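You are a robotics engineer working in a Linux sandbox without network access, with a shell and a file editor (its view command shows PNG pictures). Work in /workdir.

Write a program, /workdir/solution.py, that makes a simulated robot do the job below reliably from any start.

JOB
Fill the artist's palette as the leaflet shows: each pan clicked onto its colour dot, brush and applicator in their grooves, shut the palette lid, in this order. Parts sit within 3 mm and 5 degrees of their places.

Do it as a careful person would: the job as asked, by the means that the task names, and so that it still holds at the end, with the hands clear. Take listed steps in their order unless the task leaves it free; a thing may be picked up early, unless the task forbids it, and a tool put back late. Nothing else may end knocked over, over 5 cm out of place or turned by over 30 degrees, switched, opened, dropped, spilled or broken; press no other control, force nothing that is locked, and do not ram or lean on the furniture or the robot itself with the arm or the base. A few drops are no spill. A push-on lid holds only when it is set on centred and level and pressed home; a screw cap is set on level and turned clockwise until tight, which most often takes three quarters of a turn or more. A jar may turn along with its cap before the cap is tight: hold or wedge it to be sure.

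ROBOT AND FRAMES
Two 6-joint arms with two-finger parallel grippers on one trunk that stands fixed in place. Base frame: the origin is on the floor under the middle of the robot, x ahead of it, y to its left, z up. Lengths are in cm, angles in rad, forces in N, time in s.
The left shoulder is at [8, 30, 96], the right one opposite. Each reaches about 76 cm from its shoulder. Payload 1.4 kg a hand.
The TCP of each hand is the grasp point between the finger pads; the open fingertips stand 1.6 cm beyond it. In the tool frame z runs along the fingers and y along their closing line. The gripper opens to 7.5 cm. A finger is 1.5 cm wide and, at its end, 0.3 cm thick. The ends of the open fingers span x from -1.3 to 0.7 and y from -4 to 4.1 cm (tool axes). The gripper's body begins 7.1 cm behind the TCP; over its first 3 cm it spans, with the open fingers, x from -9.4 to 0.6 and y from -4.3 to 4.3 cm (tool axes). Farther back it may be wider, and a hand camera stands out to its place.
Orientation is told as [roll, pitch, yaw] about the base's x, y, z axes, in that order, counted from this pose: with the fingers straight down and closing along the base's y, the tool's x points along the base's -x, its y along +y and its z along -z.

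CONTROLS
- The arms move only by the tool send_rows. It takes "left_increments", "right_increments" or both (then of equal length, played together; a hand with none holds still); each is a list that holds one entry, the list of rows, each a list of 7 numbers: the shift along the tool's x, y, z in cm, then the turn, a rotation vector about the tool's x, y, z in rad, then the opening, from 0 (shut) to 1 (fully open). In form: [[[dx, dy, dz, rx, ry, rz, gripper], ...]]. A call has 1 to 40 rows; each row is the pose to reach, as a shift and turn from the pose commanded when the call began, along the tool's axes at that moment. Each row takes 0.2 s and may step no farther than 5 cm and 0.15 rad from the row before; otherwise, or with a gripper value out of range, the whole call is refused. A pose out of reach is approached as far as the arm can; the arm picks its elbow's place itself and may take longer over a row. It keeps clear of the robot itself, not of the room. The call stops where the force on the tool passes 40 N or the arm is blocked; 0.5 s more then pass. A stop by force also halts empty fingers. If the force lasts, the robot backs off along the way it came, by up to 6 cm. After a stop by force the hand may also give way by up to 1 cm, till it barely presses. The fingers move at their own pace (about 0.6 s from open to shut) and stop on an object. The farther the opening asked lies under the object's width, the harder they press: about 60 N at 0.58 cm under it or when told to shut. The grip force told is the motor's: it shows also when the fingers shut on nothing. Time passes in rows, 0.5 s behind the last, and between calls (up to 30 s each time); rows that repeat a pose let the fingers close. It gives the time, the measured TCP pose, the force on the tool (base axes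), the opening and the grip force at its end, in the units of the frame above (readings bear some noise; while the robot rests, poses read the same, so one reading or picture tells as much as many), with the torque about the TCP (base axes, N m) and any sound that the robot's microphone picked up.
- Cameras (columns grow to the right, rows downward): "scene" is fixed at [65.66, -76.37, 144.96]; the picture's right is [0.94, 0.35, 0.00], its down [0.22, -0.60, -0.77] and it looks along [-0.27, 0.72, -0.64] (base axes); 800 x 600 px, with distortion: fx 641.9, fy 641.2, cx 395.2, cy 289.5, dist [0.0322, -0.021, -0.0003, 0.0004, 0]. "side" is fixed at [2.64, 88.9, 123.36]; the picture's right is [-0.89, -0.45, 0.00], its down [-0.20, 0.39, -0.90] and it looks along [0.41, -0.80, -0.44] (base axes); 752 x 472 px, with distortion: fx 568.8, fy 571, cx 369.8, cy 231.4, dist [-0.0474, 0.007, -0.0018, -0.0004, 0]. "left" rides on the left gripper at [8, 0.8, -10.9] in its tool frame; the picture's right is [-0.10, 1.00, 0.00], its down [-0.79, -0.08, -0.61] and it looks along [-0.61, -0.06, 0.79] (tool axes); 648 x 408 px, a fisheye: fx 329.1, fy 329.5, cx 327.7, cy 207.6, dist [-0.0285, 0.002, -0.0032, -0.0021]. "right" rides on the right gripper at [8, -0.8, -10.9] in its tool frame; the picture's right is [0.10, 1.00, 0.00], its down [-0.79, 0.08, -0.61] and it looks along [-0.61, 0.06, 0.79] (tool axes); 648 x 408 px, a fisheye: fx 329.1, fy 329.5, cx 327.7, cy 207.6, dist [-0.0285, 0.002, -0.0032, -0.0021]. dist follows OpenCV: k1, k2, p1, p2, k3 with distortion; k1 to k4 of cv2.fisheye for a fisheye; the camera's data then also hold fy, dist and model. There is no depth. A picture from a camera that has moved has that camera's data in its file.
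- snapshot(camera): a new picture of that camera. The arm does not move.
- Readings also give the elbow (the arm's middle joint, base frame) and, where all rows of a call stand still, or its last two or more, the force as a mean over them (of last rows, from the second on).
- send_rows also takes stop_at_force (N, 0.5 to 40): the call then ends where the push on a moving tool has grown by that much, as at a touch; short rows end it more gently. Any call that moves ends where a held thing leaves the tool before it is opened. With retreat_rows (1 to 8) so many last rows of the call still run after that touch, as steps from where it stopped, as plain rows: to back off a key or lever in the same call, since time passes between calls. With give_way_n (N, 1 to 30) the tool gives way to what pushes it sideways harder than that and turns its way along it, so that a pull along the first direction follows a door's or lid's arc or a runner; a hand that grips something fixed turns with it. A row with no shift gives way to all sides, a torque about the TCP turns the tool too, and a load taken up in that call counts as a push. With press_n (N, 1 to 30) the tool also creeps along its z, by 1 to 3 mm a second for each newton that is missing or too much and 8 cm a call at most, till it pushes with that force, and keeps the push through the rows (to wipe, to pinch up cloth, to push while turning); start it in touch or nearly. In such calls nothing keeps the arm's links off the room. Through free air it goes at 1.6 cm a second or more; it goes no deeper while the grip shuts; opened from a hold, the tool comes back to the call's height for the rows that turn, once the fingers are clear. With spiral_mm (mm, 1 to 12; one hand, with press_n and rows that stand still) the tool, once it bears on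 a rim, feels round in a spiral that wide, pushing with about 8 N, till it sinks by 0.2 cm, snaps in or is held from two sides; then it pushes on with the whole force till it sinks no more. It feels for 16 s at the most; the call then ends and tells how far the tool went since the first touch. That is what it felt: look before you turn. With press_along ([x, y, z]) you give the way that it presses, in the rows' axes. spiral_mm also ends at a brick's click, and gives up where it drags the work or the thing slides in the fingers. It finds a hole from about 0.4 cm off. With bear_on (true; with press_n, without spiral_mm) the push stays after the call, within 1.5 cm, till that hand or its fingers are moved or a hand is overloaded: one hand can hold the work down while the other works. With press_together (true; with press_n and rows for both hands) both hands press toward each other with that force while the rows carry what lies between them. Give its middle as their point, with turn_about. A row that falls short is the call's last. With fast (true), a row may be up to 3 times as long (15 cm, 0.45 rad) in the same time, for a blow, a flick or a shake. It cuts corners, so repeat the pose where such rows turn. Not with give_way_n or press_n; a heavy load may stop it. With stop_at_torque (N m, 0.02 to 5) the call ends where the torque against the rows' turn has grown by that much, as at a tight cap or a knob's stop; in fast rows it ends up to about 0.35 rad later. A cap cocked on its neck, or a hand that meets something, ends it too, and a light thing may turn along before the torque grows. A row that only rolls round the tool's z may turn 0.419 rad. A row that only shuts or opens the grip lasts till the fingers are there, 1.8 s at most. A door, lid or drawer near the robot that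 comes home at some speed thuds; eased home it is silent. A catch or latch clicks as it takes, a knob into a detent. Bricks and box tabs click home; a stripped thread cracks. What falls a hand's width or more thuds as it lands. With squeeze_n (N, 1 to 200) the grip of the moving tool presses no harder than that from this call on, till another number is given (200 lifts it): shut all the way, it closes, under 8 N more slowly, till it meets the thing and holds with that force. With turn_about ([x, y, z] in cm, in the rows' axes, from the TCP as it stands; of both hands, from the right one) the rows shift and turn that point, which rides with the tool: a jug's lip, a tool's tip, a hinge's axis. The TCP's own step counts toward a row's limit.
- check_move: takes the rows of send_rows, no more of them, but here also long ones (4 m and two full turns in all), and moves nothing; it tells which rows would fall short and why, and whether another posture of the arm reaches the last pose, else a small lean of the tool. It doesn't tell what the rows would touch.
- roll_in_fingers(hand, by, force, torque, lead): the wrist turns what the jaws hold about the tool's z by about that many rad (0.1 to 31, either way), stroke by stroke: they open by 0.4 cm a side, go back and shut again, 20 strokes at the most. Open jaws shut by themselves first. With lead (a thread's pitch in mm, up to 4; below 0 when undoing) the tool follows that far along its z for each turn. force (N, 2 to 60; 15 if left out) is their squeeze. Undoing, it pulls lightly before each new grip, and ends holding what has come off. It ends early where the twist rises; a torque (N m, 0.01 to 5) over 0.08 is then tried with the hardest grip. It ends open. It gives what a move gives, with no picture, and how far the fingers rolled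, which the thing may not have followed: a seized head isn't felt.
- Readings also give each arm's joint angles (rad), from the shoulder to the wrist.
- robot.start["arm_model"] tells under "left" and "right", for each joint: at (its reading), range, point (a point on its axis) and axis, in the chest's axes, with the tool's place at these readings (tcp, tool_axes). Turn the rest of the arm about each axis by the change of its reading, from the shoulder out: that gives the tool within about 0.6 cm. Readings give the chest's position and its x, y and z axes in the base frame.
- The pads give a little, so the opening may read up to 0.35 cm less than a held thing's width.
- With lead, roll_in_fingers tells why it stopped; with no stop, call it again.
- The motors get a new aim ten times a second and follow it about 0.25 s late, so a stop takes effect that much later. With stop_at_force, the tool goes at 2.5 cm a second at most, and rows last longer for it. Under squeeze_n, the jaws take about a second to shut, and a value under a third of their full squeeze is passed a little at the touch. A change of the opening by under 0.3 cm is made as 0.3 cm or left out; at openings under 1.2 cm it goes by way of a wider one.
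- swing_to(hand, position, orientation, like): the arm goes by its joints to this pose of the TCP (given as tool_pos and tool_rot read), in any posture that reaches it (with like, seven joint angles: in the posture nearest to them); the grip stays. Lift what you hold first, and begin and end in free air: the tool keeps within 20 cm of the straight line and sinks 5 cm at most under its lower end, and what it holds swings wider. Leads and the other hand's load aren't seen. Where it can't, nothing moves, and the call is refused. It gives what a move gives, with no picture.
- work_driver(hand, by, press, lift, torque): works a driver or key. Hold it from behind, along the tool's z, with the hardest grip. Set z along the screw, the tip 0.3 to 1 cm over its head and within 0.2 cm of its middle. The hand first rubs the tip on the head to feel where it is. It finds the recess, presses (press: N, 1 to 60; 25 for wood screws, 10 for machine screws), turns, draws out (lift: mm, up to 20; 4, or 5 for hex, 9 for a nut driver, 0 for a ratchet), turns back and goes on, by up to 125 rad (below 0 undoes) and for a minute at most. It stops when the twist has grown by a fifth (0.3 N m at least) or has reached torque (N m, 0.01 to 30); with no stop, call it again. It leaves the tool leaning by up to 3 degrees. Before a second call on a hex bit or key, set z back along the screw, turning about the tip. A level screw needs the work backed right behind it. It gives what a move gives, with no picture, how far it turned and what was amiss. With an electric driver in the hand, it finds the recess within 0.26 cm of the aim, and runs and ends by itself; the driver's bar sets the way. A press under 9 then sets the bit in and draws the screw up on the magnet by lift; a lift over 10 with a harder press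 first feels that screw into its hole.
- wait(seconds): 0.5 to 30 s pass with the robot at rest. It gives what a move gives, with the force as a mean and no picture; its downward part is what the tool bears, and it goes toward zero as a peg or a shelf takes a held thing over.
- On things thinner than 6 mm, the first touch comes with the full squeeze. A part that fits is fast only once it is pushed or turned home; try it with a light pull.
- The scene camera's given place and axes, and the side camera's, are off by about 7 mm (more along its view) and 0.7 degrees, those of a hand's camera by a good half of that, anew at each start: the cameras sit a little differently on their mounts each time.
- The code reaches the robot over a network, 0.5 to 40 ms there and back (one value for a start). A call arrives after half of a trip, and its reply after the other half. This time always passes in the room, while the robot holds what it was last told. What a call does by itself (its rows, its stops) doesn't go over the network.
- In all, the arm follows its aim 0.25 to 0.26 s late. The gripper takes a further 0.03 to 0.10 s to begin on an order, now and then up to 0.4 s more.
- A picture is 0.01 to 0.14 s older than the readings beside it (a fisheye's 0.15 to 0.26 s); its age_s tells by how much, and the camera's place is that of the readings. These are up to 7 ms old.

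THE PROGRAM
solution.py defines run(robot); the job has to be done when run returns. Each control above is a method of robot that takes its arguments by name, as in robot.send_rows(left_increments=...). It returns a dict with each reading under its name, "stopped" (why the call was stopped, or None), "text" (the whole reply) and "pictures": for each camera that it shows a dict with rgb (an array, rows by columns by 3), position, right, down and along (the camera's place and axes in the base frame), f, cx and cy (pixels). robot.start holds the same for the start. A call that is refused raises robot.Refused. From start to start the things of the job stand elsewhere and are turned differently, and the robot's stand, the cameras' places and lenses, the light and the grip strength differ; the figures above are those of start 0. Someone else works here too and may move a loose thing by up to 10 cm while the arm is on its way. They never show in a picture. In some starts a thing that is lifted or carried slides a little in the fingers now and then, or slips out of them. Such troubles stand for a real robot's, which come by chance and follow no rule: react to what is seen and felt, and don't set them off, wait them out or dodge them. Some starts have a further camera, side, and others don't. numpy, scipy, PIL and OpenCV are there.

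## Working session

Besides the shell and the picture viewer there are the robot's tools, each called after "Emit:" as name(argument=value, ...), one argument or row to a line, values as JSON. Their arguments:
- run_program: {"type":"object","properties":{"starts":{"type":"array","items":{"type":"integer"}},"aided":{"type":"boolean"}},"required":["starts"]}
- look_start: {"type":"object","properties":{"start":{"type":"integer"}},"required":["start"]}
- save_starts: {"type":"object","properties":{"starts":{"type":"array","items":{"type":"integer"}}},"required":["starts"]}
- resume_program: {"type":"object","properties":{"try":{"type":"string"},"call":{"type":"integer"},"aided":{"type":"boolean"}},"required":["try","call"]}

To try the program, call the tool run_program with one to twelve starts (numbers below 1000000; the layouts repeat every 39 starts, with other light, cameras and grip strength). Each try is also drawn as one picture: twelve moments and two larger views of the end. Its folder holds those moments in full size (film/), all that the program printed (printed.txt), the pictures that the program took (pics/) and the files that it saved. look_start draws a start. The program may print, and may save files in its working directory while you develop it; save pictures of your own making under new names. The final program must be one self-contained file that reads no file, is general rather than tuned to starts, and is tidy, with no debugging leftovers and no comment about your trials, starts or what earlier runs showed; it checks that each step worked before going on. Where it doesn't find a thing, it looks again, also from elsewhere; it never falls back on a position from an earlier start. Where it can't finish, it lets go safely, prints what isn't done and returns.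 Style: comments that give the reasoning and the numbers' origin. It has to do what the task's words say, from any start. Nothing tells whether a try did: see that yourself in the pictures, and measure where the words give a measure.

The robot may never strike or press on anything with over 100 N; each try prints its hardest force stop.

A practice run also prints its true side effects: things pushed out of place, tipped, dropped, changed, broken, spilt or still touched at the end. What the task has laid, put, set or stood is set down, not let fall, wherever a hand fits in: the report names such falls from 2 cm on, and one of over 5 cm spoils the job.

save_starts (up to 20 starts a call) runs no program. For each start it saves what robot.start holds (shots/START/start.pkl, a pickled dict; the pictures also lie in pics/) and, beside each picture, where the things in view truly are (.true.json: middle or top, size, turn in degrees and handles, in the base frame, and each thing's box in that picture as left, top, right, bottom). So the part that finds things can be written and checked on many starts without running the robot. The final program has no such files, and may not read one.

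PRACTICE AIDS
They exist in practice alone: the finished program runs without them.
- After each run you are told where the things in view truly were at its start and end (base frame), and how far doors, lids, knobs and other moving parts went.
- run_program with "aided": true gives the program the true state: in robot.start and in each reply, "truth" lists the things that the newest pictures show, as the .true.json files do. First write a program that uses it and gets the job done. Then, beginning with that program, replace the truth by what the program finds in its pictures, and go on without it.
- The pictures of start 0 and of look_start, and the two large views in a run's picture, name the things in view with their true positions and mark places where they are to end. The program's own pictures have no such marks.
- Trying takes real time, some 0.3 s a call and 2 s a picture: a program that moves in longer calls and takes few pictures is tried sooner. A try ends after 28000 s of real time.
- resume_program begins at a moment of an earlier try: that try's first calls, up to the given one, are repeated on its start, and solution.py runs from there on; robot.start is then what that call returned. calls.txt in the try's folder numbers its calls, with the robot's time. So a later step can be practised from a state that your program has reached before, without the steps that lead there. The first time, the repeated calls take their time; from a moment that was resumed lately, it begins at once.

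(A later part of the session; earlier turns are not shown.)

```bash
cd /workdir && cat w/src/c_detect.py
```

```text
# ----------------------------------------------------------- recognising parts

def colour_cast(view):
    """A camera's colour cast, from the white between the palette's wells."""
    pixels = view.project(np.array([(x, y, 0) for x in (-6.3, -2.1, 2.1) for y in (-2.1, -6.3, -10.5, -15.0)]))
    colours = view.colours(pixels)[view.shows(pixels)]
    colours = colours[colours.max(1) < 250] if (colours.max(1) < 250).any() else colours    # glare clips
    cast = np.median(colours, 0) / WHITE if len(colours) else np.ones(3)
    return cast / cast.mean()


def tones(ratios):
    """Log brightness, red over green and green over blue: shade changes only the first."""
    logs = np.log(np.maximum(ratios, 0) + 0.08)
    return np.stack([logs.mean(-1), logs[..., 0] - logs[..., 1], logs[..., 1] - logs[..., 2]], -1)


def hand_shade(view, points):
    """By how much (log) the hand, 14 cm ahead of its camera, may darken a face more than its ground."""
    return 0.05 + 0.9 * np.exp(-np.linalg.norm(points - view.position - 14 * view.axes[:, 2], axis=-1) / 4.5)


def mismatch(tone, part, shade, brightness_spread=0.08):
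    """How many standard deviations a tone lies from a part's own.

    Glare and the lid's pane wash a colour out by a third or so, but keep its hue.
    """
    own = tones(part.colour)
    strength = np.linalg.norm(own[1:])
    kept = np.clip(1 + (tone - own)[..., 1:] @ own[1:] / (strength ** 2 + 0.01), 0.6, 1.15)
    hue = np.linalg.norm(tone[..., 1:] - kept[..., None] * own[1:], axis=-1) / (0.025 + 0.04 * strength)
    brighter = tone[..., 0] - own[0]
    brightness = (brighter - np.clip(brighter, -shade, part.kind.gloss)) / brightness_spread
    return np.sqrt(hue ** 2 + ((1 - kept) / 0.2) ** 2 + brightness ** 2)


def sharpness(view, points):
    """Pixels per cm on the table at these points, in the foreshortened direction."""
    rays = view.position - points
    return view.picture["f"] * rays[..., 2] / np.sum(rays * rays, -1)


def slide_stick(view, part, place, reach):
    """A stick's place after sliding it along its length onto its band, and the band's contrast.

    The stick's own ends would be mixed up with those of its groove.
    """
    start, end, change = part.kind.band
    shifts = np.arange(-reach, reach, 0.02)
    score = 0
    for edge, inward in ((start, 1), (end, -1)):
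        for depth in (-0.3, -0.2, -0.1, -0.05, 0.05, 0.1, 0.2, 0.3):
            points = np.array([[(edge + inward * depth + shift, y, -0.1) for shift in shifts] for y in (-0.2, 0, 0.2)])
            colours = view.colours(view.project(put(points, place, part.kind.height))).mean(0)
            score = score + np.sign(depth) * colours @ change / 8
    return np.r_[put(np.array([shifts[score.argmax()], 0, 0]), place), place[3]], score.max()


def fit_part(view, part, place, spread, reaches):
    """Refine a part's place on its face's edge; spread is for its x, y, z and yaw.

    Gives the place and the share of the unhidden outline that was found on it.
    """
    points, normals = face_outline(part, place, view.position)
    if not part.kind.pan:
        points, normals = points[normals[:, 0] == 0], normals[normals[:, 0] == 0]
    shown = view.shows(view.project(put(points, place)))
    if shown.sum() < 8:
        return place, 0.0
    contrasts = np.tile(face_contrast(part), (shown.sum(), 1))
    x, _, _, good = fit_edges(view, lambda x: (view, put(points[shown], place + x)),
                              lambda x: (normals[shown] @ rot(2, place[3] + x[3]).T, contrasts),
                              np.array(spread), reaches)
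    place = place + x
    if not part.kind.pan:
        place, _ = slide_stick(view, part, place, 2.0)
    return place, good.mean()


def face_share(view, part, place):
    """How much of a face's edge shows, and how much of that has its colour just inside but not outside."""
    points, normals = face_outline(part, place, view.position)
    inside, outside = (view.project(put(points + d * normals, place)) for d in (-0.35, 0.35))
    shown = view.shows(inside) & view.shows(outside)
    if shown.sum() < 8:
        return 0.0, 0.0
    inside, outside = (tones(view.colours(p)[shown] / 150) for p in (inside, outside))
    # A stick's top and sides are lit differently, so brightness says less there.
    weights = [0.6 if part.kind.pan else 0.3, 1, 1]
    inside, outside = (np.linalg.norm((t - np.median(inside, 0)) * weights, axis=1) for t in (inside, outside))
    return shown.mean(), np.mean((inside < 0.6 * np.median(outside)) & (outside > 0.45 * np.median(outside)))


def face_tone(view, part, place):
    """The tone of a part's face against the ground round it, and how far that ground is from grey."""
    face = part.kind.face
    inner = np.concatenate([face.outline(0.4, grow)[0] for grow in (0.1 - 0.45 * face.width, -0.25 * face.width)])
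    ring = put(part.kind.body.outline(0.5, 1.4)[0], place)
    pixels = view.project(ring)
    shown = view.shows(pixels)
    if shown.sum() < 6:
        return np.zeros(3), np.inf
    ground = (view.colours(pixels) / np.where(within(PLATE, ring)[:, None], WHITE, 1))[shown]
    # The darker half of the ring holds the part's own side and shadow, wells and the nest.
    ground = np.median(ground[ground.sum(1) >= np.median(ground.sum(1))], 0)
    face = np.median(view.colours(view.project(put(inner, place, part.kind.height))), 0)
    return tones(face / ground), np.linalg.norm(tones(ground / ground.mean())[1:])


def has_ferrule(view, place):
    spots = np.array([(x, y, 0.8) for x in np.linspace(*BRUSH.band[:2], 6)[1:-1] for y in (-0.3, 0, 0.3)])
    red, green, blue = view.colours(view.project(put(spots, place))).T
    return np.mean((red + 5 > green) & (green > 1.25 * blue + 5)) > 0.3


@dataclass
class Sighting:
    kind: Kind
    place: np.ndarray
    tone: np.ndarray
    shade: float
    quality: float                      # about the pixels per cm that it was seen with


def confirm(view, part, place, look_alikes=(), expected=False):
    """Test a hunch about a part: its outline must be there, and its or a look-alike's colour inside.

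    Less will do where the part is expected, for the hand may hide and shade it there.
    """
    wide = max(2.0, 0.6 * view.picture["f"] / np.linalg.norm(view.position - place[:3]))    # 0.6 cm in pixels
    place, edges = fit_part(view, part, place, (0.5, 0.5, 0.001, 0.2), (wide, wide, 3, 2, 2))
    shown, share = face_share(view, part, place)
    tone, tint = face_tone(view, part, place)
    shade = hand_shade(view, place[:3] + UP)
    dev_note(edges=edges, shown=shown, share=share, tone=tone, m=None if tone is None else min(mismatch(tone, p, shade) for p in [part, *look_alikes]), place=place)  #dev
    # A disc on a half hidden blusher's end comes to 0.9 of the share with 0.6 shown.
    least_shown, least_share = (0.4, 0.45) if expected else (0.72, 0.92 if part.kind.pan else 0.7)
    if shown < least_shown or share < least_share or edges < 0.35 or tint > (0.25 if expected else 0.1):
        return None
    if min(mismatch(tone, other, shade) for other in [part, *look_alikes]) > (4.5 if expected else 3.3):
        return None
    if part.kind is BRUSH and not has_ferrule(view, place):
        return None
    return Sighting(part.kind, place, tone, shade, sharpness(view, place[:3]) * shown * share / (1 + 4 * shade ** 2))


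def find_parts(view, parts, area=TABLE, on_palette=False):
    """Everything in a view that has the shape, and roughly the colour, of one of these parts."""
    step, floor = 0.2, ON_PALETTE_Z if on_palette else TABLE_Z
    points = grid(np.add(area, [-7, 7, -7, 7]), floor + 1.0, step)
    pixels = view.project(points)
    # Under 20 degrees or 2.5 pixels a cm a pan's face is too thin a sliver to tell.
    usable = view.shows(pixels) & (unit(view.position - points)[..., 2] > 0.33) & (sharpness(view, points) > 2.5)
    usable &= within(area, points) & within(TABLE, points) & (within(FIXTURE, points, 0.3) == on_palette)
    if usable.sum() < 200:
        return []
    image = cv2.GaussianBlur(view.colours(pixels), (0, 0), 0.8)
    grey = np.median(image[usable]) / (WHITE.mean() if on_palette else 1)
    tone, shade = tones(image / grey).astype(np.float32), 1.5 * hand_shade(view, points)
    features = tone * np.float32([0.5, 1, 1])
    found = []
    # Larger shapes first, since a disc also fits into a blusher's end.
    for kind in (BRUSH, BLUSHER, APPLICATOR, EYE_SHADOW):
        own = [part for part in parts if part.kind is kind]
        if not own:
            continue
        misses = np.array([mismatch(tone[::2, ::2], part, shade[::2, ::2], 0.2) for part in own])
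        cells = np.argwhere(usable[::2, ::2] & (misses.min(0) < 3.5)) * 2
        cells = cells[::1 + len(cells) // 6000]
        if not len(cells):
            continue
        face = Shape(kind.face.length, kind.face.width, kind.face.round)
        inner = np.concatenate([face.outline(0.7, -0.35)[0], np.zeros((1, 3))])
        outer = face.outline(0.7, 0.45 if kind.pan else 0.8)[0]
        yaws = np.zeros(1) if face.round else np.arange(0, np.pi, np.pi / (36 if kind is BRUSH else 18))
        scores = []
        for yaw in yaws:
            inside, outside = (sample(features, (cells[:, None] + (p @ rot(2, yaw).T)[:, :2] / step)[..., ::-1])
                               for p in (inner, outer))
            middle = inside.mean(1, keepdims=True)
            # Even inside, and different on most of the way round.
            scores.append(np.percentile(np.linalg.norm(outside - middle, axis=-1), 25, axis=1)
                          - 1.5 * np.linalg.norm(inside - middle, axis=-1).mean(1))
        scores, best_yaws = np.max(scores, 0), yaws[np.argmax(scores, 0)]
        centres = points[cells[:, 0], cells[:, 1]]
        for other in found:
            scores[distance_to(other.kind.body, other.place, centres) < 0.2] = 0
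        for _ in range(len(own) + 6):
            i = scores.argmax()
            if scores[i] < 0.02:
                break
            part = own[misses[:, cells[i, 0] // 2, cells[i, 1] // 2].argmin()]
            middle = np.array([*centres[i, :2], floor, best_yaws[i]])
            scores[distance_to(face, middle, centres) < 0.5] = 0
            for half_turn in (0, np.pi) if kind is BRUSH else (0,):
                place = middle + [0, 0, 0, half_turn]
                place[:3] = put(np.array([-kind.face.shift, 0, 0]), place)
                found += filter(None, [confirm(view, part, place, own)])

    def is_side(sighting):
        """Seen from low down, a pan's grey side looks like a dark pan in front of it."""
        ray = sighting.place[:3] + sighting.kind.height * UP - view.position
        lower = view.position + ray * (1 - 0.6 / ray[2])
        return any(distance_to(other.kind.body, other.place, lower) < 0.2 for other in found if other.kind.pan and other is not sighting)

    return [sighting for sighting in found if not is_side(sighting)]


def name_sightings(sightings, last_places):
    """Share sightings out among parts, by colour and by where each lay before. Gives {part: sighting}."""
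    kept, parts = [], list(last_places)
    for sighting in sorted(sightings, key=lambda s: (s.kind is not BLUSHER, -s.quality)):
        if all(distance_to(k.kind.body, k.place, sighting.place) > 0.3 for k in kept):
            kept.append(sighting)
    refused = 4.0 ** 2
    costs = np.full((len(parts), len(kept) + len(parts)), refused)
    for i, (part, before) in enumerate(last_places.items()):
        for j, sighting in enumerate(kept):
            stayed = before is not None and np.linalg.norm((sighting.place - before)[:2]) < 1.5
            match = mismatch(sighting.tone, part, sighting.shade) ** 2 + 8 / sighting.quality - 9 * stayed
            costs[i, j] = match if sighting.kind is part.kind else 1e3
    return {parts[i]: kept[j] for i, j in zip(*linear_sum_assignment(costs)) if costs[i, j] < refused}
```

```bash
cd /workdir && cat w/src/d_arm.py
```

```text
# ------------------------------------------------------------------------ arms

# A pose is x, y, z of the point between the fingertips, then yaw, tilt and roll.
# With yaw along the arm's heading, tilt leans the fingers outward, which lengthens
# the reach; the closing line stays level as long as roll is zero.
TIP = np.array([0.0, 0.0, 1.6])
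POSE_WEIGHTS = np.array([1, 1, 1, 25, 25, 25])     # about how far a rad moves the wrist
FULL_OPENING = 7.5
# The joints stick by up to half a degree. Those that a descent does not turn are
# swung this far before each stop, so that they always stick on the same side.
SWING = np.array([0.016, 0, 0, 0, 0.016, 0.016])
STIFFNESS = np.array([8000, 7500, 7500, 1200, 1200, 1000])     # N cm per rad, from pushes on the table


def pose_axes(poses):
    return rot(2, poses[..., 3]) @ rot(1, -poses[..., 4]) @ FINGERS_DOWN @ rot(2, poses[..., 5])


def raised(pose, height):
    return pose + np.multiply.outer(height, [0, 0, 1, 0, 0, 0])


def span(a, b):
    return np.linalg.norm((b - a) * POSE_WEIGHTS, axis=-1)


def line(a, b, step):
    """Poses from a (left out) to b, at most step apart."""
    return np.linspace(a, b, 1 + max(1, int(np.ceil(span(a, b) / step - 1e-6))))[1:]


def weight_moments(q):
    """The moments (N m) of the arm's own weight about joints 2 to 5, for rough link masses."""
    a, b, c = link_pitches(q)
    hand = rot(1, c) @ rot(0, q[..., 4]) @ rot(2, q[..., 5]) @ (np.array([-4, 0, -11]) - WRIST)
    wrist = 1.15 * WRIST_LINK * np.sin(c) + 0.75 * hand[..., 0]
    elbow = wrist + 2.11 * FOREARM * np.sin(b)
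    return 0.0981 * np.stack([elbow + 3.25 * UPPER_ARM * np.sin(a), elbow, wrist, -0.75 * hand[..., 1] * np.cos(c)], -1)


class Calibration:
    """Where an arm's hand and camera truly are for given joint readings."""

    # The unknowns and their spread: joint offsets, the base's shift and lean,
    # the camera's shift and turn on its mount, and the sag per N m of joints 2 to 5.
    SPREAD = np.r_[[0.05] * 6, 2, 2, 2, 0.008, 0.02, [0.4] * 3, [0.007] * 3, 0.001, 0.002, 0.005, 0.01]
    USUAL_SAG = np.array([0.0007, 0, 0.01, 0.021])

    def __init__(self, side, origin):
        self.base = BASES[side] - origin
        sign = 1 if side == "left" else -1          # the mount is as the robot's description gives it
        along = unit(np.array([-0.609, -0.06 * sign, 0.791]))
        right = unit(np.cross(along, [1, 0.098 * sign, 0]))
        self.nominal = np.array([8.01, 0.8 * sign, -10.97]), np.stack([right, np.cross(along, right), along], 1)
        self.x = np.zeros(len(self.SPREAD))
        self.fixes = []                 # joint readings, camera place and axes, weights
        self.tips = None                # a picture, and the open fingertips' pixels in it

    def sag(self, q):
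        return np.insert(weight_moments(q) * (self.USUAL_SAG + self.x[17:]), [0, 4], 0, axis=-1)

    def stand(self):
        return self.base + self.x[6:9], turn_matrix(np.r_[self.x[9:11], 0])

    def mount(self):
        """The camera's place and axes in tool axes."""
        return self.nominal[0] + self.x[11:14], turn_matrix(self.x[14:17]) @ self.nominal[1]

    def tool(self, q):
        base, lean = self.stand()
        tcp, axes = forward(q + self.x[:6] + self.sag(q + self.x[:6]))
        return base + tcp @ lean.T, lean @ axes

    def camera(self, q):
        (tcp, axes), (place, turn) = self.tool(q), self.mount()
        return tcp + axes @ place, axes @ turn

    def eyes(self, poses):
        """Where the camera is at these poses."""
        return poses[..., :3] + pose_axes(poses) @ (self.mount()[0] - TIP)

    def joints(self, poses):
        """The joint readings at which the hand truly has these poses."""
        base, lean = self.stand()
        axes = pose_axes(poses)
        q = inverse((poses[..., :3] - axes @ TIP - base) @ lean, lean.T @ axes)
        return q - self.sag(q) - self.x[:6]

    def add(self, q, view, covariance):
        """Take in where a picture of the palette put the camera, and fit all anew."""
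        # Play in the gears leaves 0.3 mm and 0.001 rad that no model explains.
        covariance = covariance + np.diag(np.repeat([0.03, 0.001], 3) ** 2)
        self.fixes.append((q, view.position, view.axes, np.linalg.inv(np.linalg.cholesky(covariance))))
        self.fit()

    def fit(self):
        q, positions, axes, weights = (np.array(a) for a in zip(*self.fixes))

        def misses(scaled):
            self.x = scaled * self.SPREAD
            position, turn = self.camera(q)
            errors = np.c_[positions - position, turn_vector(axes @ turn.transpose(0, 2, 1))]
            tips = []
            if self.tips:
                tips = View(self.tips[0], *self.mount()).project(fingertips(FULL_OPENING)) - self.tips[1]
            return np.r_[np.einsum("nij,nj->ni", weights, errors).ravel(), np.ravel(tips), scaled]

        self.x = least_squares(misses, self.x / self.SPREAD, loss="soft_l1", f_scale=2, x_scale="jac").x * self.SPREAD


class Arm:
    """Moves one arm to true poses, and keeps track of what it was last told."""

    def __init__(self, robot, side):
        self.robot, self.side = robot, side
        self.model = None               # set once the palette is found
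        self.pose = None                # the pose last aimed at
        self.opening = FULL_OPENING
        self.load = np.zeros((0, 3))    # the corners of what it holds, in tool axes
        self.lag = np.zeros(6)          # how far the joints stop short after a slow descent
        self.heard = ""                 # the sounds since this was last cleared
        self.in_step = True             # whether the command below is exactly the robot's
        self.cast = np.ones(3)          # its camera's colour cast
        self.read(robot.start)
        self.command = forward(self.q)

    def read(self, reply):
        axes = Rotation.from_euler("xyz", reply[self.side + "_tool_rot"]).as_matrix() @ FINGERS_DOWN
        self.q = inverse(reply[self.side + "_tool_pos"] - BASES[self.side], axes)
        self.posture = list(reply[self.side + "_joint angles"])
        self.gap = reply[self.side + "_opening"]
        self.heard += str(reply.get("heard", ""))
        dev_reply(self, reply)  #dev

    def actual(self):
        """The pose last aimed at, with the position and yaw that the joints have truly reached."""
        tcp, axes = self.model.tool(self.q)
        turned = turn_vector(axes @ pose_axes(self.pose).T)[2]
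        return np.r_[tcp + axes @ TIP, self.pose[3] + turned, self.pose[4:]]

    def swing(self, tcp, axes):
        """Go to a reading given outright, which also makes the command known exactly."""
        angles = Rotation.from_matrix(axes @ FINGERS_DOWN).as_euler("xyz")
        self.read(self.robot.swing_to(hand=self.side, position=(tcp + BASES[self.side]).tolist(),
                                      orientation=angles.tolist(), like=self.posture))
        self.command, self.in_step = (tcp, axes), True

    def send(self, joints, **options):
        """Play rows of joint angles. A stop leaves the hand where the robot has put it."""
        path = np.concatenate([inverse(*self.command)[None], joints])
        tcp, axes = forward(path)
        # Split what is longer than a row may be: 5 cm and 0.15 rad, less a reserve.
        sizes = np.maximum(np.linalg.norm(np.diff(tcp, axis=0), axis=1) / 4,
                           np.linalg.norm(turn_vector(axes[:-1].transpose(0, 2, 1) @ axes[1:]), axis=1) / 0.125)
        joints = np.concatenate([np.linspace(a, b, 2 + int(size))[1:] for a, b, size in zip(path, path[1:], sizes)])
        # Twenty rows turn by less than pi, so the rows' rotation vectors stay continuous.
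        for chunk in np.array_split(joints, 1 + (len(joints) - 1) // 20):
            (tcp, axes), (last_tcp, last_axes) = forward(chunk), self.command
            rows = np.c_[(tcp - last_tcp) @ last_axes, turn_vector(last_axes.T @ axes),
                         np.full(len(chunk), min(1, self.opening / FULL_OPENING))]
            reply = self.robot.send_rows(**{self.side + "_increments": [rows.tolist()]}, **options)
            self.read(reply)
            self.command = tcp[-1], axes[-1]
            trouble = reply["stopped"] or next((reply[key] for key in reply if "out of reach" in key), None)
            if trouble:
                self.command, self.in_step = forward(self.q), False
                raise Setback(f"the {self.side} arm did not get there: {trouble}")

    def move(self, poses, offsets=0):
        """Go through poses, with these offsets on the joints. After a stop, the pose is the nearest of them."""
        poses = np.array([self.pose, *poses])
        joints = self.model.joints(poses)
        try:
            self.send(joints[1:] + self.lag + offsets)
            self.pose = poses[-1]
        except Setback:
            self.pose = poses[np.linalg.norm(joints - self.q, axis=1).argmin()]
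            raise

    def grip(self, opening, squeeze=25):
        """Open or shut; a row that does nothing else lasts till the fingers are there."""
        self.opening = opening
        self.send(inverse(*self.command)[None], squeeze_n=squeeze)

    def settle(self, pose, way=(), rise=1.2, tolerance=np.inf, lever=0.0):
        """Come down slowly on a pose, after these poses, and hop till it is met within tolerance.

        Friction stops the joints some millimetres short, but by the same amount
        each time if they arrive in the same way, so the shortfall is added on.
        An error in yaw counts as it shows at this lever from the fingertips.
        """
        aim = self.model.joints(pose)
        for _ in range(5):
            steps = int(np.ceil(rise / 0.25))
            descent = raised(pose, rise * np.r_[[1] * 5, np.linspace(1, 0, steps + 1)[1:], 0, 0])
            before, way = way if len(way) else line(self.pose, raised(pose, rise), 1.5), ()
            self.move([*before, *descent], -np.outer(np.pad([0.5, 1, 1, 0.6, 0.25], (len(before), steps + 2)), SWING))
            shortfall = np.clip(aim - self.q, -0.015, 0.015)
            self.lag = np.clip(self.lag + shortfall, -0.03, 0.03)
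            dev(f"  settle err {(self.actual() - pose)[:4] * [1, 1, 1, 57.3]} lag {np.degrees(self.lag)}", 2)  #dev
            if np.linalg.norm((self.actual() - pose)[:4] * [1, 1, 0.6, lever]) < tolerance:
                break

    @contextmanager
    def pushing(self, force):
        """Press straight down, by 3 N a row, and ease off at the end. The joints act as springs."""
        rest = inverse(*self.command)
        tcp, axes = forward(rest + 1e-4 * np.eye(7, 6, -1))
        heights = (tcp + axes @ TIP)[:, 2]
        full = rest - force * (heights[1:] - heights[0]) / 1e-4 / STIFFNESS
        steps = int(np.ceil(force / 3))
        self.send(np.r_[np.linspace(rest, full, steps + 1)[1:], [full, full]])
        yield
        self.send(np.linspace(full, rest, steps // 2 + 2)[1:])

    def view(self, picture, q, gap):
        """A picture of this arm's camera, placed by the calibration, with the hand masked."""
        picture = balanced(picture, self.cast)
        in_hand = View(picture, *self.model.mount())
        # Until the fingertips are located, the mount's error shifts them by some 15 pixels.
        for piece in [*finger_pieces(gap), RAIL]:
            in_hand.hide(piece, 5 if self.model.tips else 16)
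        return View(picture, *self.model.camera(q), in_hand.hidden)

    def look(self):
        reply = self.robot.snapshot(camera=self.side)
        picture = reply["pictures"][self.side]
        self.heard += str(reply.get("heard", ""))
        dev_picture(self, picture)  #dev
        if reply.get("heard"): dev(f"HEARD in snapshot {reply['heard']}")  #dev
        # A held part's face shows right up to the pads, so the mask keeps back from them.
        return self.view(picture, self.q, self.gap + (0.9 if len(self.load) else 0))
```

```bash
cd /workdir && cat w/src/e_plan.py
```

```text
# -------------------------------------------------------------------- planning

TRAVEL_Z = 2.5      # fingertips over the palette; what slips out from there falls under 3.5 cm
GRIP_DEPTH = 0.5    # of the fingertips under a part's top, so that it enters its well while still held
BEAM = (-30, -44, 0), (16, 44, 87)      # corners, in the base frame, of what carries the arms
CAGE = 5.5          # the opening with which the fingers straddle the lid's edge
RAKE_GAP = 0.8      # between the finger and the part as it comes down behind it
TILTS = np.radians(np.arange(-27, 52, 3))


def hand_spheres(opening):
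    """Middles (tool axes) and radii of spheres that cover the hand, with a margin."""
    spheres = []
    for z in (1.6, 0.9, 0.0, -1.2, -2.9, -4.0, -5.0):
        slant, thick = (np.interp(-z, -FINGER[:, 0], FINGER[:, i]) for i in (1, 2))
        radius = min(0.6, 0.08 + 0.2 * (1.6 - z))
        edge = TIP_CORNER if z == 1.6 else 0.65
        for x, y in ((slant, 0.3), ((slant + edge) / 2, thick / 2), (edge, thick)):
            spheres += [(x, side * (opening / 2 + y), z, radius) for side in (-1, 1)]
    spheres += [(x, y, -7.7, 1.8) for x in (-8.4, -5.8, -3.0, -0.4) for y in (-3.7, -1.2, 1.2, 3.7)]    # rail
    spheres += [(-4.4, 0, z, 3.7) for z in (-11.5, -14.0, -16.6)]                                      # motors
    spheres += [(1.5, 0, -12.0, 2.4), (5.0, 0, -12.0, 2.4), (8.8, -0.8, -12.0, 2.3), (8.8, 0.8, -12.0, 2.3)]
    return np.array(spheres)[:, :3], np.array(spheres)[:, 3]


def box(low, high, origin=0.0, axes=np.eye(3)):
    """A box between two corners, which are given in these axes from this origin."""
    low, high = np.array(low, float), np.array(high, float)
    return origin + axes @ (low + high) / 2, axes, (high - low) / 2


def box_distance(points, middle, axes, half):
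    d = np.abs((points - middle) @ axes) - half
    return np.linalg.norm(np.maximum(d, 0), axis=-1) + np.minimum(d.max(-1), 0)


def guard_room(side, q):
    """Room to the beam as the robot reckons it, which stops any row that leaves none.

    It goes by the readings, takes the fingers as open, and the rail's ends as 1.2 cm wider.
    """
    tcp, axes = forward(q)
    near = tcp[:, 0] < 26
    middles, radii = hand_spheres(FULL_OPENING)
    points = BASES[side] + tcp[near, None] + middles @ axes[near].transpose(0, 2, 1)
    room = np.full(len(q), np.inf)
    room[near] = (box_distance(points, *box(*BEAM)) - radii - 1.2 * (middles[:, 0] < -8)).min(-1) - 0.2
    return room


def lid_box(angle):
    return box((-LID_LENGTH, -LID_WIDTH / 2, 0), (0, LID_WIDTH / 2, LID_THICKNESS), HINGE, rot(1, angle))


def leaflet_box(foot, edge):
    """The leaflet, from the x of its foot and the y of its right edge; it may stand turned by 3 degrees."""
    return box((-0.3, 0, 0), (12, 44, 31), np.array([foot, edge, TABLE_Z]), rot(2, 0.04) @ rot(1, LEAFLET_LEAN))


def arm_boxes(arm, pose):
    """Boxes round a hand at a pose and round its three links, with 2 cm to spare."""
    q, axes = arm.model.joints(pose) + arm.model.x[:6], pose_axes(pose)
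    boxes = [box((-11.5, -6.5, -22), (12.5, 6.5, 0), pose[:3], axes)]
    joint = pose[:3] + axes @ (WRIST - TIP)
    for pitch, length in zip(link_pitches(q)[::-1], (WRIST_LINK, FOREARM, UPPER_ARM)):
        axes = rot(2, q[0]) @ rot(1, pitch)
        boxes.append(box((-6, -6, -length), (6, 6, 0), joint, axes))
        joint = joint - length * axes[:, 2]
    return boxes


def hidden_by(obstacle, eye, points):
    middle, axes, half = obstacle
    start, rays = (eye - middle) @ axes, (points - eye) @ axes + 1e-9
    ends = np.stack([(-half - start) / rays, (half - start) / rays])
    return ends.min(0).max(-1) < np.minimum(ends.max(0).min(-1), 1)


class Room:
    """What the arms must keep clear of, and ways round it."""

    def __init__(self, origin, parts, arms):
        self.parts, self.arms = parts, arms
        self.lid = LID_OPEN
        self.helper, self.stroke = None, None           # the arm that bears the lid, and its poses on the way down
        self.random = np.random.default_rng(0)
        self.leaflet = leaflet_box(12, -10)             # room for it to spare, until it is located
        self.whim = 0.0                                 # after setbacks, chance has a say in which grip is best
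        self.beam = box(*BEAM, -origin)
        self.boxes = [self.beam, box((FIXTURE[0], FIXTURE[2], -9), (FIXTURE[1], FIXTURE[3], 0)),
                      box((-40, TABLE[3], -9), (50, 90, 12))]               # things on the next table
        self.boxes += [box((-5, -5, -10), (6, 5, 7), base - origin) for base in BASES.values()]

    def with_lid(self, angle, helper=None, stroke=None):
        """The same room as it would be with the lid at this angle."""
        room = copy(self)
        room.lid, room.helper, room.stroke = angle, helper, stroke
        return room

    def opened(self):
        return self if self.lid > LID_WIDE else self.with_lid(LID_OPEN)

    def free_arms(self):
        return [arm for arm in self.arms if arm is not self.helper]

    def hides(self, eye, points):
        return hidden_by(self.leaflet, eye, points) | hidden_by(self.beam, eye, points)

    def clearance(self, arm, poses, opening, skip=None):
        """How far the arm stays from everything at each pose; -9 where it can't take the pose."""
        q = arm.model.joints(poses)
        reached = np.all((q > JOINT_LOW + 0.02) & (q < JOINT_HIGH - 0.04), -1)
        result = np.full(reached.shape, -9.0)
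        if not reached.any():
            return result
        guarded = guard_room(arm.side, q[reached])
        q, poses = q[reached] + arm.model.x[:6], poses[reached]
        middles, radii = hand_spheres(opening)
        middles = np.concatenate([middles, arm.load, [WRIST]]) - TIP
        points = poses[:, None, :3] + middles @ pose_axes(poses).transpose(0, 2, 1)
        # The wrist link and the forearm's front half, back from the wrist.
        _, forearm, link = (np.stack([np.sin(p) * np.cos(q[:, 0]), np.sin(p) * np.sin(q[:, 0]), np.cos(p)], -1)
                            for p in link_pitches(q))
        links = [points[:, -1] - a * link - b * forearm for a, b in ((3.7, 0), (7.4, 0), (7.4, 4), (7.4, 8), (7.4, 12))]
        points = np.concatenate([points[:, :-1], np.stack(links, 1)], 1)
        radii = np.r_[radii, np.zeros(len(arm.load)), [4.0] * len(links)]
        distance = points[..., 2] - TABLE_Z
        other_arm = [] if self.helper in (None, arm) else arm_boxes(self.helper, self.stroke[-1])
        for obstacle in self.boxes + other_arm + [self.leaflet, lid_box(self.lid)]:
            distance = np.minimum(distance, box_distance(points, *obstacle))
        low = points[..., 2] - radii < 3
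        for part in self.parts:
            if part.place is not None and part is not skip:
                beside = distance_to(part.kind.body, part.place, points[low])
                over = points[low][:, 2] - part.place[2] - part.kind.height
                gap = np.hypot(np.maximum(beside, 0), np.maximum(over, 0)) + np.minimum(np.maximum(beside, over), 0)
                distance[low] = np.minimum(distance[low], gap)
        result[reached] = np.minimum((distance - radii).min(-1), guarded)
        return result

    def facing(self, arm, poses):
        """The same poses, with their angles counted so that the wrist turns the short way."""
        offset = poses[..., :2] - arm.model.stand()[0][:2]
        heading = np.arctan2(offset[..., 1], offset[..., 0])
        poses = np.array(poses)
        poses[..., 3] = heading + wrap(poses[..., 3] - heading)
        poses[..., 5] = poses[..., 3] - heading - wrap(poses[..., 3] - poses[..., 5] - heading)
        return poses

    def way(self, arm, goal, margin=0.9):
        """Rows of poses from the arm's pose to a goal: straight, else by two random trees that meet."""
        ends = np.array([arm.pose, goal])

        def room(poses):
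            # A new calibration or a stop may leave the arm's own pose just outside its limits.
            return np.maximum(self.clearance(arm, poses, arm.opening), np.where(span(ends[0], poses) < 3, -0.5, -9))

        end_room = np.maximum(room(ends), -0.5) - 0.15

        def free(a, b):
            poses = line(a, b, 1.2)
            needed = np.minimum(margin, np.min(end_room + 0.1 * span(poses[:, None], ends), 1))
            return np.all(room(poses) >= needed)

        path = list(ends) if free(*ends) else self.grow_trees(arm, ends, free)
        rows = []
        while len(path) > 1:
            ahead = next(i for i in range(len(path) - 1, 0, -1) if i == 1 or free(path[0], path[i]))
            # The arm trails its command by a row and more, so it goes slowly where it is tight
            # and pauses at corners.
            poses = line(path[0], path[ahead], 0.5)
            progress = np.cumsum(0.5 / np.clip(1.2 + room(poses), 1.2, 3.0))
            rows += [*poses[np.flatnonzero(np.diff(np.ceil(progress)))], poses[-1], poses[-1]]
            path = path[ahead:]
        return rows

    def grow_trees(self, arm, ends, free):
        trees = [[[end]] for end in ends]               # each node is the path from the root to it
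        low, high = ends.min(0), ends.max(0)
        for count in range(3000):
            # Stay close at first, and low with a load.
            wider = np.array([1, 1, 0.05 if len(arm.load) else 0.6, 0.06, 0.02, 0]) * min(25, 5 + count / 20)
            wider[2] += max(0, count - 600) / 100
            target = self.random.uniform(low - wider * [1, 1, 0, 1, 1, 1], high + wider)
            for index in (count % 2, 1 - count % 2):
                node = min(trees[index], key=lambda path: span(path[-1], target))
                if index == count % 2:
                    target = line(node[-1], target, 12)[0]
                if not free(node[-1], target):
                    break
                trees[index].append(node + [target])
            else:
                return trees[0][-1] + trees[1][-1][-2::-1]
        raise Setback(f"the {arm.side} arm has no free way")

    def grips(self, arm, part, place, skew=0.0, short=0.0):
        """Poses that hold a part at a place, and their costs, by tilt and by turn against the part."""
        kind = part.kind
        count = 24 if kind.body.round else 4 if kind.pan else 2
        turns = np.arange(count) * 2 * np.pi / count + skew
        poses = self.facing(arm, grip_pose(kind, place, turns, TILTS[:, None], short))
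        costs = np.full(poses.shape[:2], np.inf)
        at_home = place is part.home
        # Askew, the pads would jam on a blusher's short sides instead of turning it.
        for width in {kind.body.width} if skew or short else set(grip_width(kind, turns)):
            these = grip_width(kind, turns) == width
            # In its well a part is let go with the fingertips just over the plate.
            lifts = np.array([0.15 * at_home, 1.2, max(1.2, TRAVEL_Z - place[2] - kind.height + GRIP_DEPTH)])[:, None, None]
            opening = width + 0.9 if at_home else open_for(width, skew)
            room = self.clearance(arm, raised(poses[:, these], lifts), opening, part)
            costs[:, these] = np.where(room.min(0) > 0, 0.6 / (0.5 + room[1:].min(0).clip(0, 1)), np.inf)
        costs[self.hides(arm.model.eyes(poses) + 2.2 * UP, place[:3] + [-1.5, 0, 1])] = np.inf
        # Outward tilt lowers the camera, whose flatter view then tells less about where things are,
        # and with the elbow under 0.95 rad the hand settles ever less evenly. Both matter most at the wells.
        q = arm.model.joints(poses)
        strain = (poses[..., 4] / np.where(poses[..., 4] > 0, 0.25, 0.45)) ** 2 + ((0.95 - q[..., 2]).clip(0) / 0.18) ** 2
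        costs += strain * (1 if at_home else 0.15) + 0.15 * q[..., 5] ** 2 + self.whim * self.random.random(costs.shape)
        if kind.body.round:
            best = np.arange(len(TILTS))[:, None], costs.argmin(1)[:, None]
            return poses[best], costs[best]
        return poses, costs

    def picks(self, part, place):
        """Each free arm's grips on a part, and whether they are rough ones; None if there are none.

        A long part far out is gripped roughly by its near end. If its sides face the
        wrong way it is gripped askew, and turns as the pads close.
        """
        skews = (0, 0.3, -0.3, 0.55, -0.55)[:3 if part.kind.pan else 5]
        for skew, short in [(0, 0)] if part.kind.body.round else product(skews, (0, 1.3)):
            grips = {arm: self.grips(arm, part, place, skew, short) for arm in self.free_arms()}
            if any(np.isfinite(costs).any() for _, costs in grips.values()):
                return grips, bool(skew or short)

    def spots(self, part):
        """Free places on the table to set a part down, those near the palette first."""
        points = grid(np.add(TABLE, [5, -20, 5, -5]), TABLE_Z, 5.0).reshape(-1, 3)
        free = ~within(FIXTURE, points, part.kind.body.length / 2 + 2.5)
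        for other in self.parts:
            if other.place is not None and other is not part:
                free &= distance_to(other.kind.body, other.place, points) > part.kind.body.length / 2 + 3
        points = sorted(points[free], key=lambda p: np.linalg.norm(p - [-10, -10, 0]))[:30]
        yaws = [0] if part.kind.body.round else np.arange(8) * np.pi / 4
        return [np.r_[point, yaw] for point in points for yaw in yaws]

    def next_leg(self, part):
        """The best next move toward a part's well: arm, pick pose, the pose that sets it down, and if that is home.

        A part is set down with the tilt and turn that it was taken with. Where that
        does not suit its well, it goes to a spot from which it can be taken anew.
        """
        def best(starts, ends):
            options = []
            for arm, (picks, pick_costs) in starts.items():
                drops, costs = ends[arm]
                index = np.unravel_index(np.argmin(pick_costs + costs), costs.shape)
                options.append(((pick_costs + costs)[index], arm, picks[index], drops[index], ends is homes))
            return min(options, key=lambda option: option[0])

        here, rough = self.picks(part, part.place) or (None, False)
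        if here is None:
            return None
        opened = self.opened()
        homes = {arm: opened.grips(arm, part, part.home) for arm in self.arms}
        cost, *leg = best(here, homes)
        # If it may sit crooked in the fingers, or the lid is in the way, it goes to the table first.
        if rough or within(FIXTURE, part.place) or self is not opened:
            cost = np.inf
        # A second leg is worth it only if it makes the work at the well clearly easier.
        detour = 1.5
        least = detour + 1 + sum(min(costs.min() for _, costs in grips.values()) for grips in (here, homes))
        for spot in self.spots(part):
            if cost <= least + 1:
                break
            retakes = {arm: opened.grips(arm, part, spot) for arm in self.arms}
            drops = retakes if self is opened else {arm: self.grips(arm, part, spot) for arm in here}
            first, *first_leg = best(here, drops)
            total = first + detour + best(retakes, homes)[0]
            if total < cost:
                cost, leg = total, first_leg
        return leg if np.isfinite(cost) else None

    def slides_free(self, part, places):
        """At which places a part would lie clear of the nest, the leaflet and the other parts."""
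        points = places[..., None, :3] + put(part.kind.body.outline(0.8)[0], part.place * [0, 0, 0, 1])
        room = np.minimum(box_distance(points, *self.leaflet), box_distance(points, *self.boxes[1]))
        for other in self.parts:
            if other.place is not None and other is not part:
                room = np.minimum(room, distance_to(other.kind.body, other.place, points))
        room = room.min(-1)
        return room >= np.minimum(0.5, room[..., :1] - 0.05)

    def rake(self, part, margin, partway):
        """Arm and poses that push a part, with a shut finger's flat side, to where it can be gripped.

        The finger may come at any slant, which reaches farther and lower than a grip does.
        With partway, a push that only brings it nearer to the palette's side will do.
        """
        starts, ways = raking_poses(part, self.random.uniform([-2.1, 0, -2.4], [2.1, 1.25, 2.4], (30000, 3)))
        lengths = np.arange(7.0)[:, None]
        pushes = {}                     # the best for each arm, direction and length
        for arm in self.free_arms():
            fit = np.flatnonzero(self.clearance(arm, starts, 0) > 0)[:600]
            poses = starts[fit, None] + lengths * np.pad(ways[fit], ((0, 0), (0, 3)))[:, None]
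            shifts = np.maximum(lengths - RAKE_GAP, 0) * ways[fit, None]
            low, high = (self.clearance(arm, raised(poses, z), 0, part) for z in (0, 1.2))
            room = np.minimum.accumulate(np.where((low > 0) & self.slides_free(part, part.place[:3] + shifts),
                                                  high, -9), 1)
            worth = room.clip(0, 1) - poses[..., 4]
            for i, length in sorted(np.argwhere(room[:, 3:] > margin) + [0, 3], key=lambda at: worth[tuple(at)]):
                direction = round(np.arctan2(ways[fit[i], 1], ways[fit[i], 0]) / 0.3)
                pushes[arm, direction, length] = arm, self.facing(arm, poses[i, :length + 1]), shifts[i, length]
        for arm, poses, shift in sorted(pushes.values(), key=lambda push: len(push[1])):
            # It must be within reach also if it stays 1 cm behind.
            if all(self.picks(part, part.place + np.r_[shift - behind * unit(shift), 0]) for behind in (1, 0)):
                return arm, poses

        def gain(push):
            side = np.array([4, FIXTURE[3] + 5] if push[0].side == "left" else [4, FIXTURE[2] - 5])
            return np.linalg.norm(part.place[:2] - side) - np.linalg.norm(part.place[:2] + push[2][:2] - side)

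        push = max(pushes.values(), key=gain, default=None)
        return push[:2] if partway and push and gain(push) > 1.2 else None

    def lid_stroke(self, arms, goal):
        """Arm, angle reached and poses that take the lid as far as can be toward an angle.

        The open fingers straddle its edge, so they lead it either way and bear it
        where it would fall. The hand keeps its direction all through a stroke.
        """
        angles = np.linspace(self.lid, goal, 2 + int(abs(goal - self.lid) / 0.06))
        count = 40000
        radius, y, yaw, tilt, roll = self.random.uniform([9, -60, -2.2, 0.2, -np.pi], [25, 40, 2.2, 1.7, np.pi],
                                                         (count, 5)).T
        # Spots that fall outside the lid are drawn in to lie just inside its edge.
        inset = self.random.uniform(1.2, 2.5, count)
        radius, y = np.minimum(radius, LID_LENGTH - inset), np.clip(y, PLATE[2] + inset, PLATE[3] - inset)
        radial, outward = -rot(1, angles)[..., 0], rot(1, angles)[..., 2]
        poses = np.zeros((count, len(angles), 6)) + np.stack([0 * y, y, 0 * y, yaw, tilt, roll], -1)[:, None]
        poses[..., :3] += HINGE * [1, 0, 1] + radius[:, None, None] * radial + LID_THICKNESS / 2 * outward
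        half = CAGE / 2 * pose_axes(poses[:, 0])[..., 1]
        inside = np.minimum(LID_LENGTH - radius[:, None] - np.abs(half @ radial.T),
                            (np.minimum(y - PLATE[2], PLATE[3] - y) - np.abs(half[:, 1]))[:, None])
        straddles = (inside > 0.8) & (np.abs(half @ outward.T) > LID_THICKNESS / 2 + 0.8)
        strokes = []
        for arm in arms:
            alive, least = np.arange(count), np.full(count, 1.0)
            for i, angle in enumerate(angles):
                alive = alive[straddles[alive, i]]
                room = self.with_lid(angle)
                least[alive] = np.minimum(least[alive], room.clearance(arm, poses[alive, i], CAGE))
                alive = alive[least[alive] > 0.3]
                drawn_back = room.clearance(arm, backed_off(poses[alive, i], 5), CAGE)
                if i == 0:
                    alive = alive[drawn_back > 0.8]
                elif (drawn_back > 0.5).any():
                    ends = alive[drawn_back > 0.5]
                    # Far from the hinge it takes least force; the arm's own side leaves room for the other.
                    best = ends[np.argmax(least[ends] + 0.03 * (radius + y * np.sign(BASES[arm.side][1]))[ends])]
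                    strokes.append((i + 3 * least[best], arm, angles[i], self.facing(arm, poses[best, :i + 1])))
        return max(strokes, key=lambda stroke: stroke[0] + 2 * (stroke[2] == goal))[1:] if strokes else None


def backed_off(poses, distance):
    """Poses drawn back along the fingers."""
    return poses - distance * np.concatenate([pose_axes(poses)[..., 2], 0 * poses[..., 3:]], -1)


def raking_poses(part, angles):
    """Poses, for these hand angles, with the lower finger's flat side behind a part; and the ways they push."""
    poses = np.pad(angles, ((0, 0), (3, 0)))
    poses = poses[np.abs(pose_axes(poses)[:, 2, 1]) < 0.87]     # under 30 degrees it would ride over the part
    axes = pose_axes(poses)
    sides = -np.sign(axes[:, 2, 1])
    ways = unit(sides[:, None] * axes[..., 1] * [1, 1, 0])
    corners = np.array([finger_pieces(0)[0 if side > 0 else 4] for side in (1, -1)])[(sides < 0).astype(int)]
    corners = (corners - TIP) @ axes.transpose(0, 2, 1)
    tips, backs = corners[:, [1, 2]], corners[:, [5, 6]]
    # The lowest corner passes 3 mm over the table; the flat side meets the part just under its top.
    poses[:, 2] = TABLE_Z + 0.3 - tips[..., 2].min(1)
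    rise = TABLE_Z + part.kind.height - 0.2 - poses[:, 2, None, None] - tips[..., 2:]
    touch = np.mean(tips + np.clip(rise / (backs - tips)[..., 2:], 0, 1) * (backs - tips), 1)
    behind = np.max(-ways @ (put(part.kind.body.outline()[0], part.place) - part.place[:3]).T, 1) + RAKE_GAP
    poses[:, :2] = (part.place[:3] - behind[:, None] * ways - touch)[:, :2]
    return poses, ways


def open_for(width, skew):
    """The opening with which the fingers come down round a part: 8 mm of room a side."""
    return width + 1.6 + 2.7 * abs(skew)


def grip_width(kind, turn):
    return np.where(np.abs(np.sin(turn)) > 0.7, kind.body.length, kind.body.width)


def grip_pose(kind, place, turn, tilt, short):
    """The pose that holds a part short of its centre of weight, with the lowest corner at GRIP_DEPTH."""
    yaw, tilt = np.broadcast_arrays(place[3] + turn, tilt)
    centre = put(np.array([-1.0 if kind is BRUSH else 0, 0, 0]), place)
    # Tilted, the fingertip's edge bears only near its lower corner.
    ahead = np.clip(tilt, -0.3, 0.3) * np.cos(tilt) - short
    z = centre[2] + kind.height - GRIP_DEPTH + TIP_CORNER * np.abs(np.sin(tilt))
    return np.stack([centre[0] + ahead * np.cos(yaw), centre[1] + ahead * np.sin(yaw), z, yaw, tilt, 0 * z], -1)
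```

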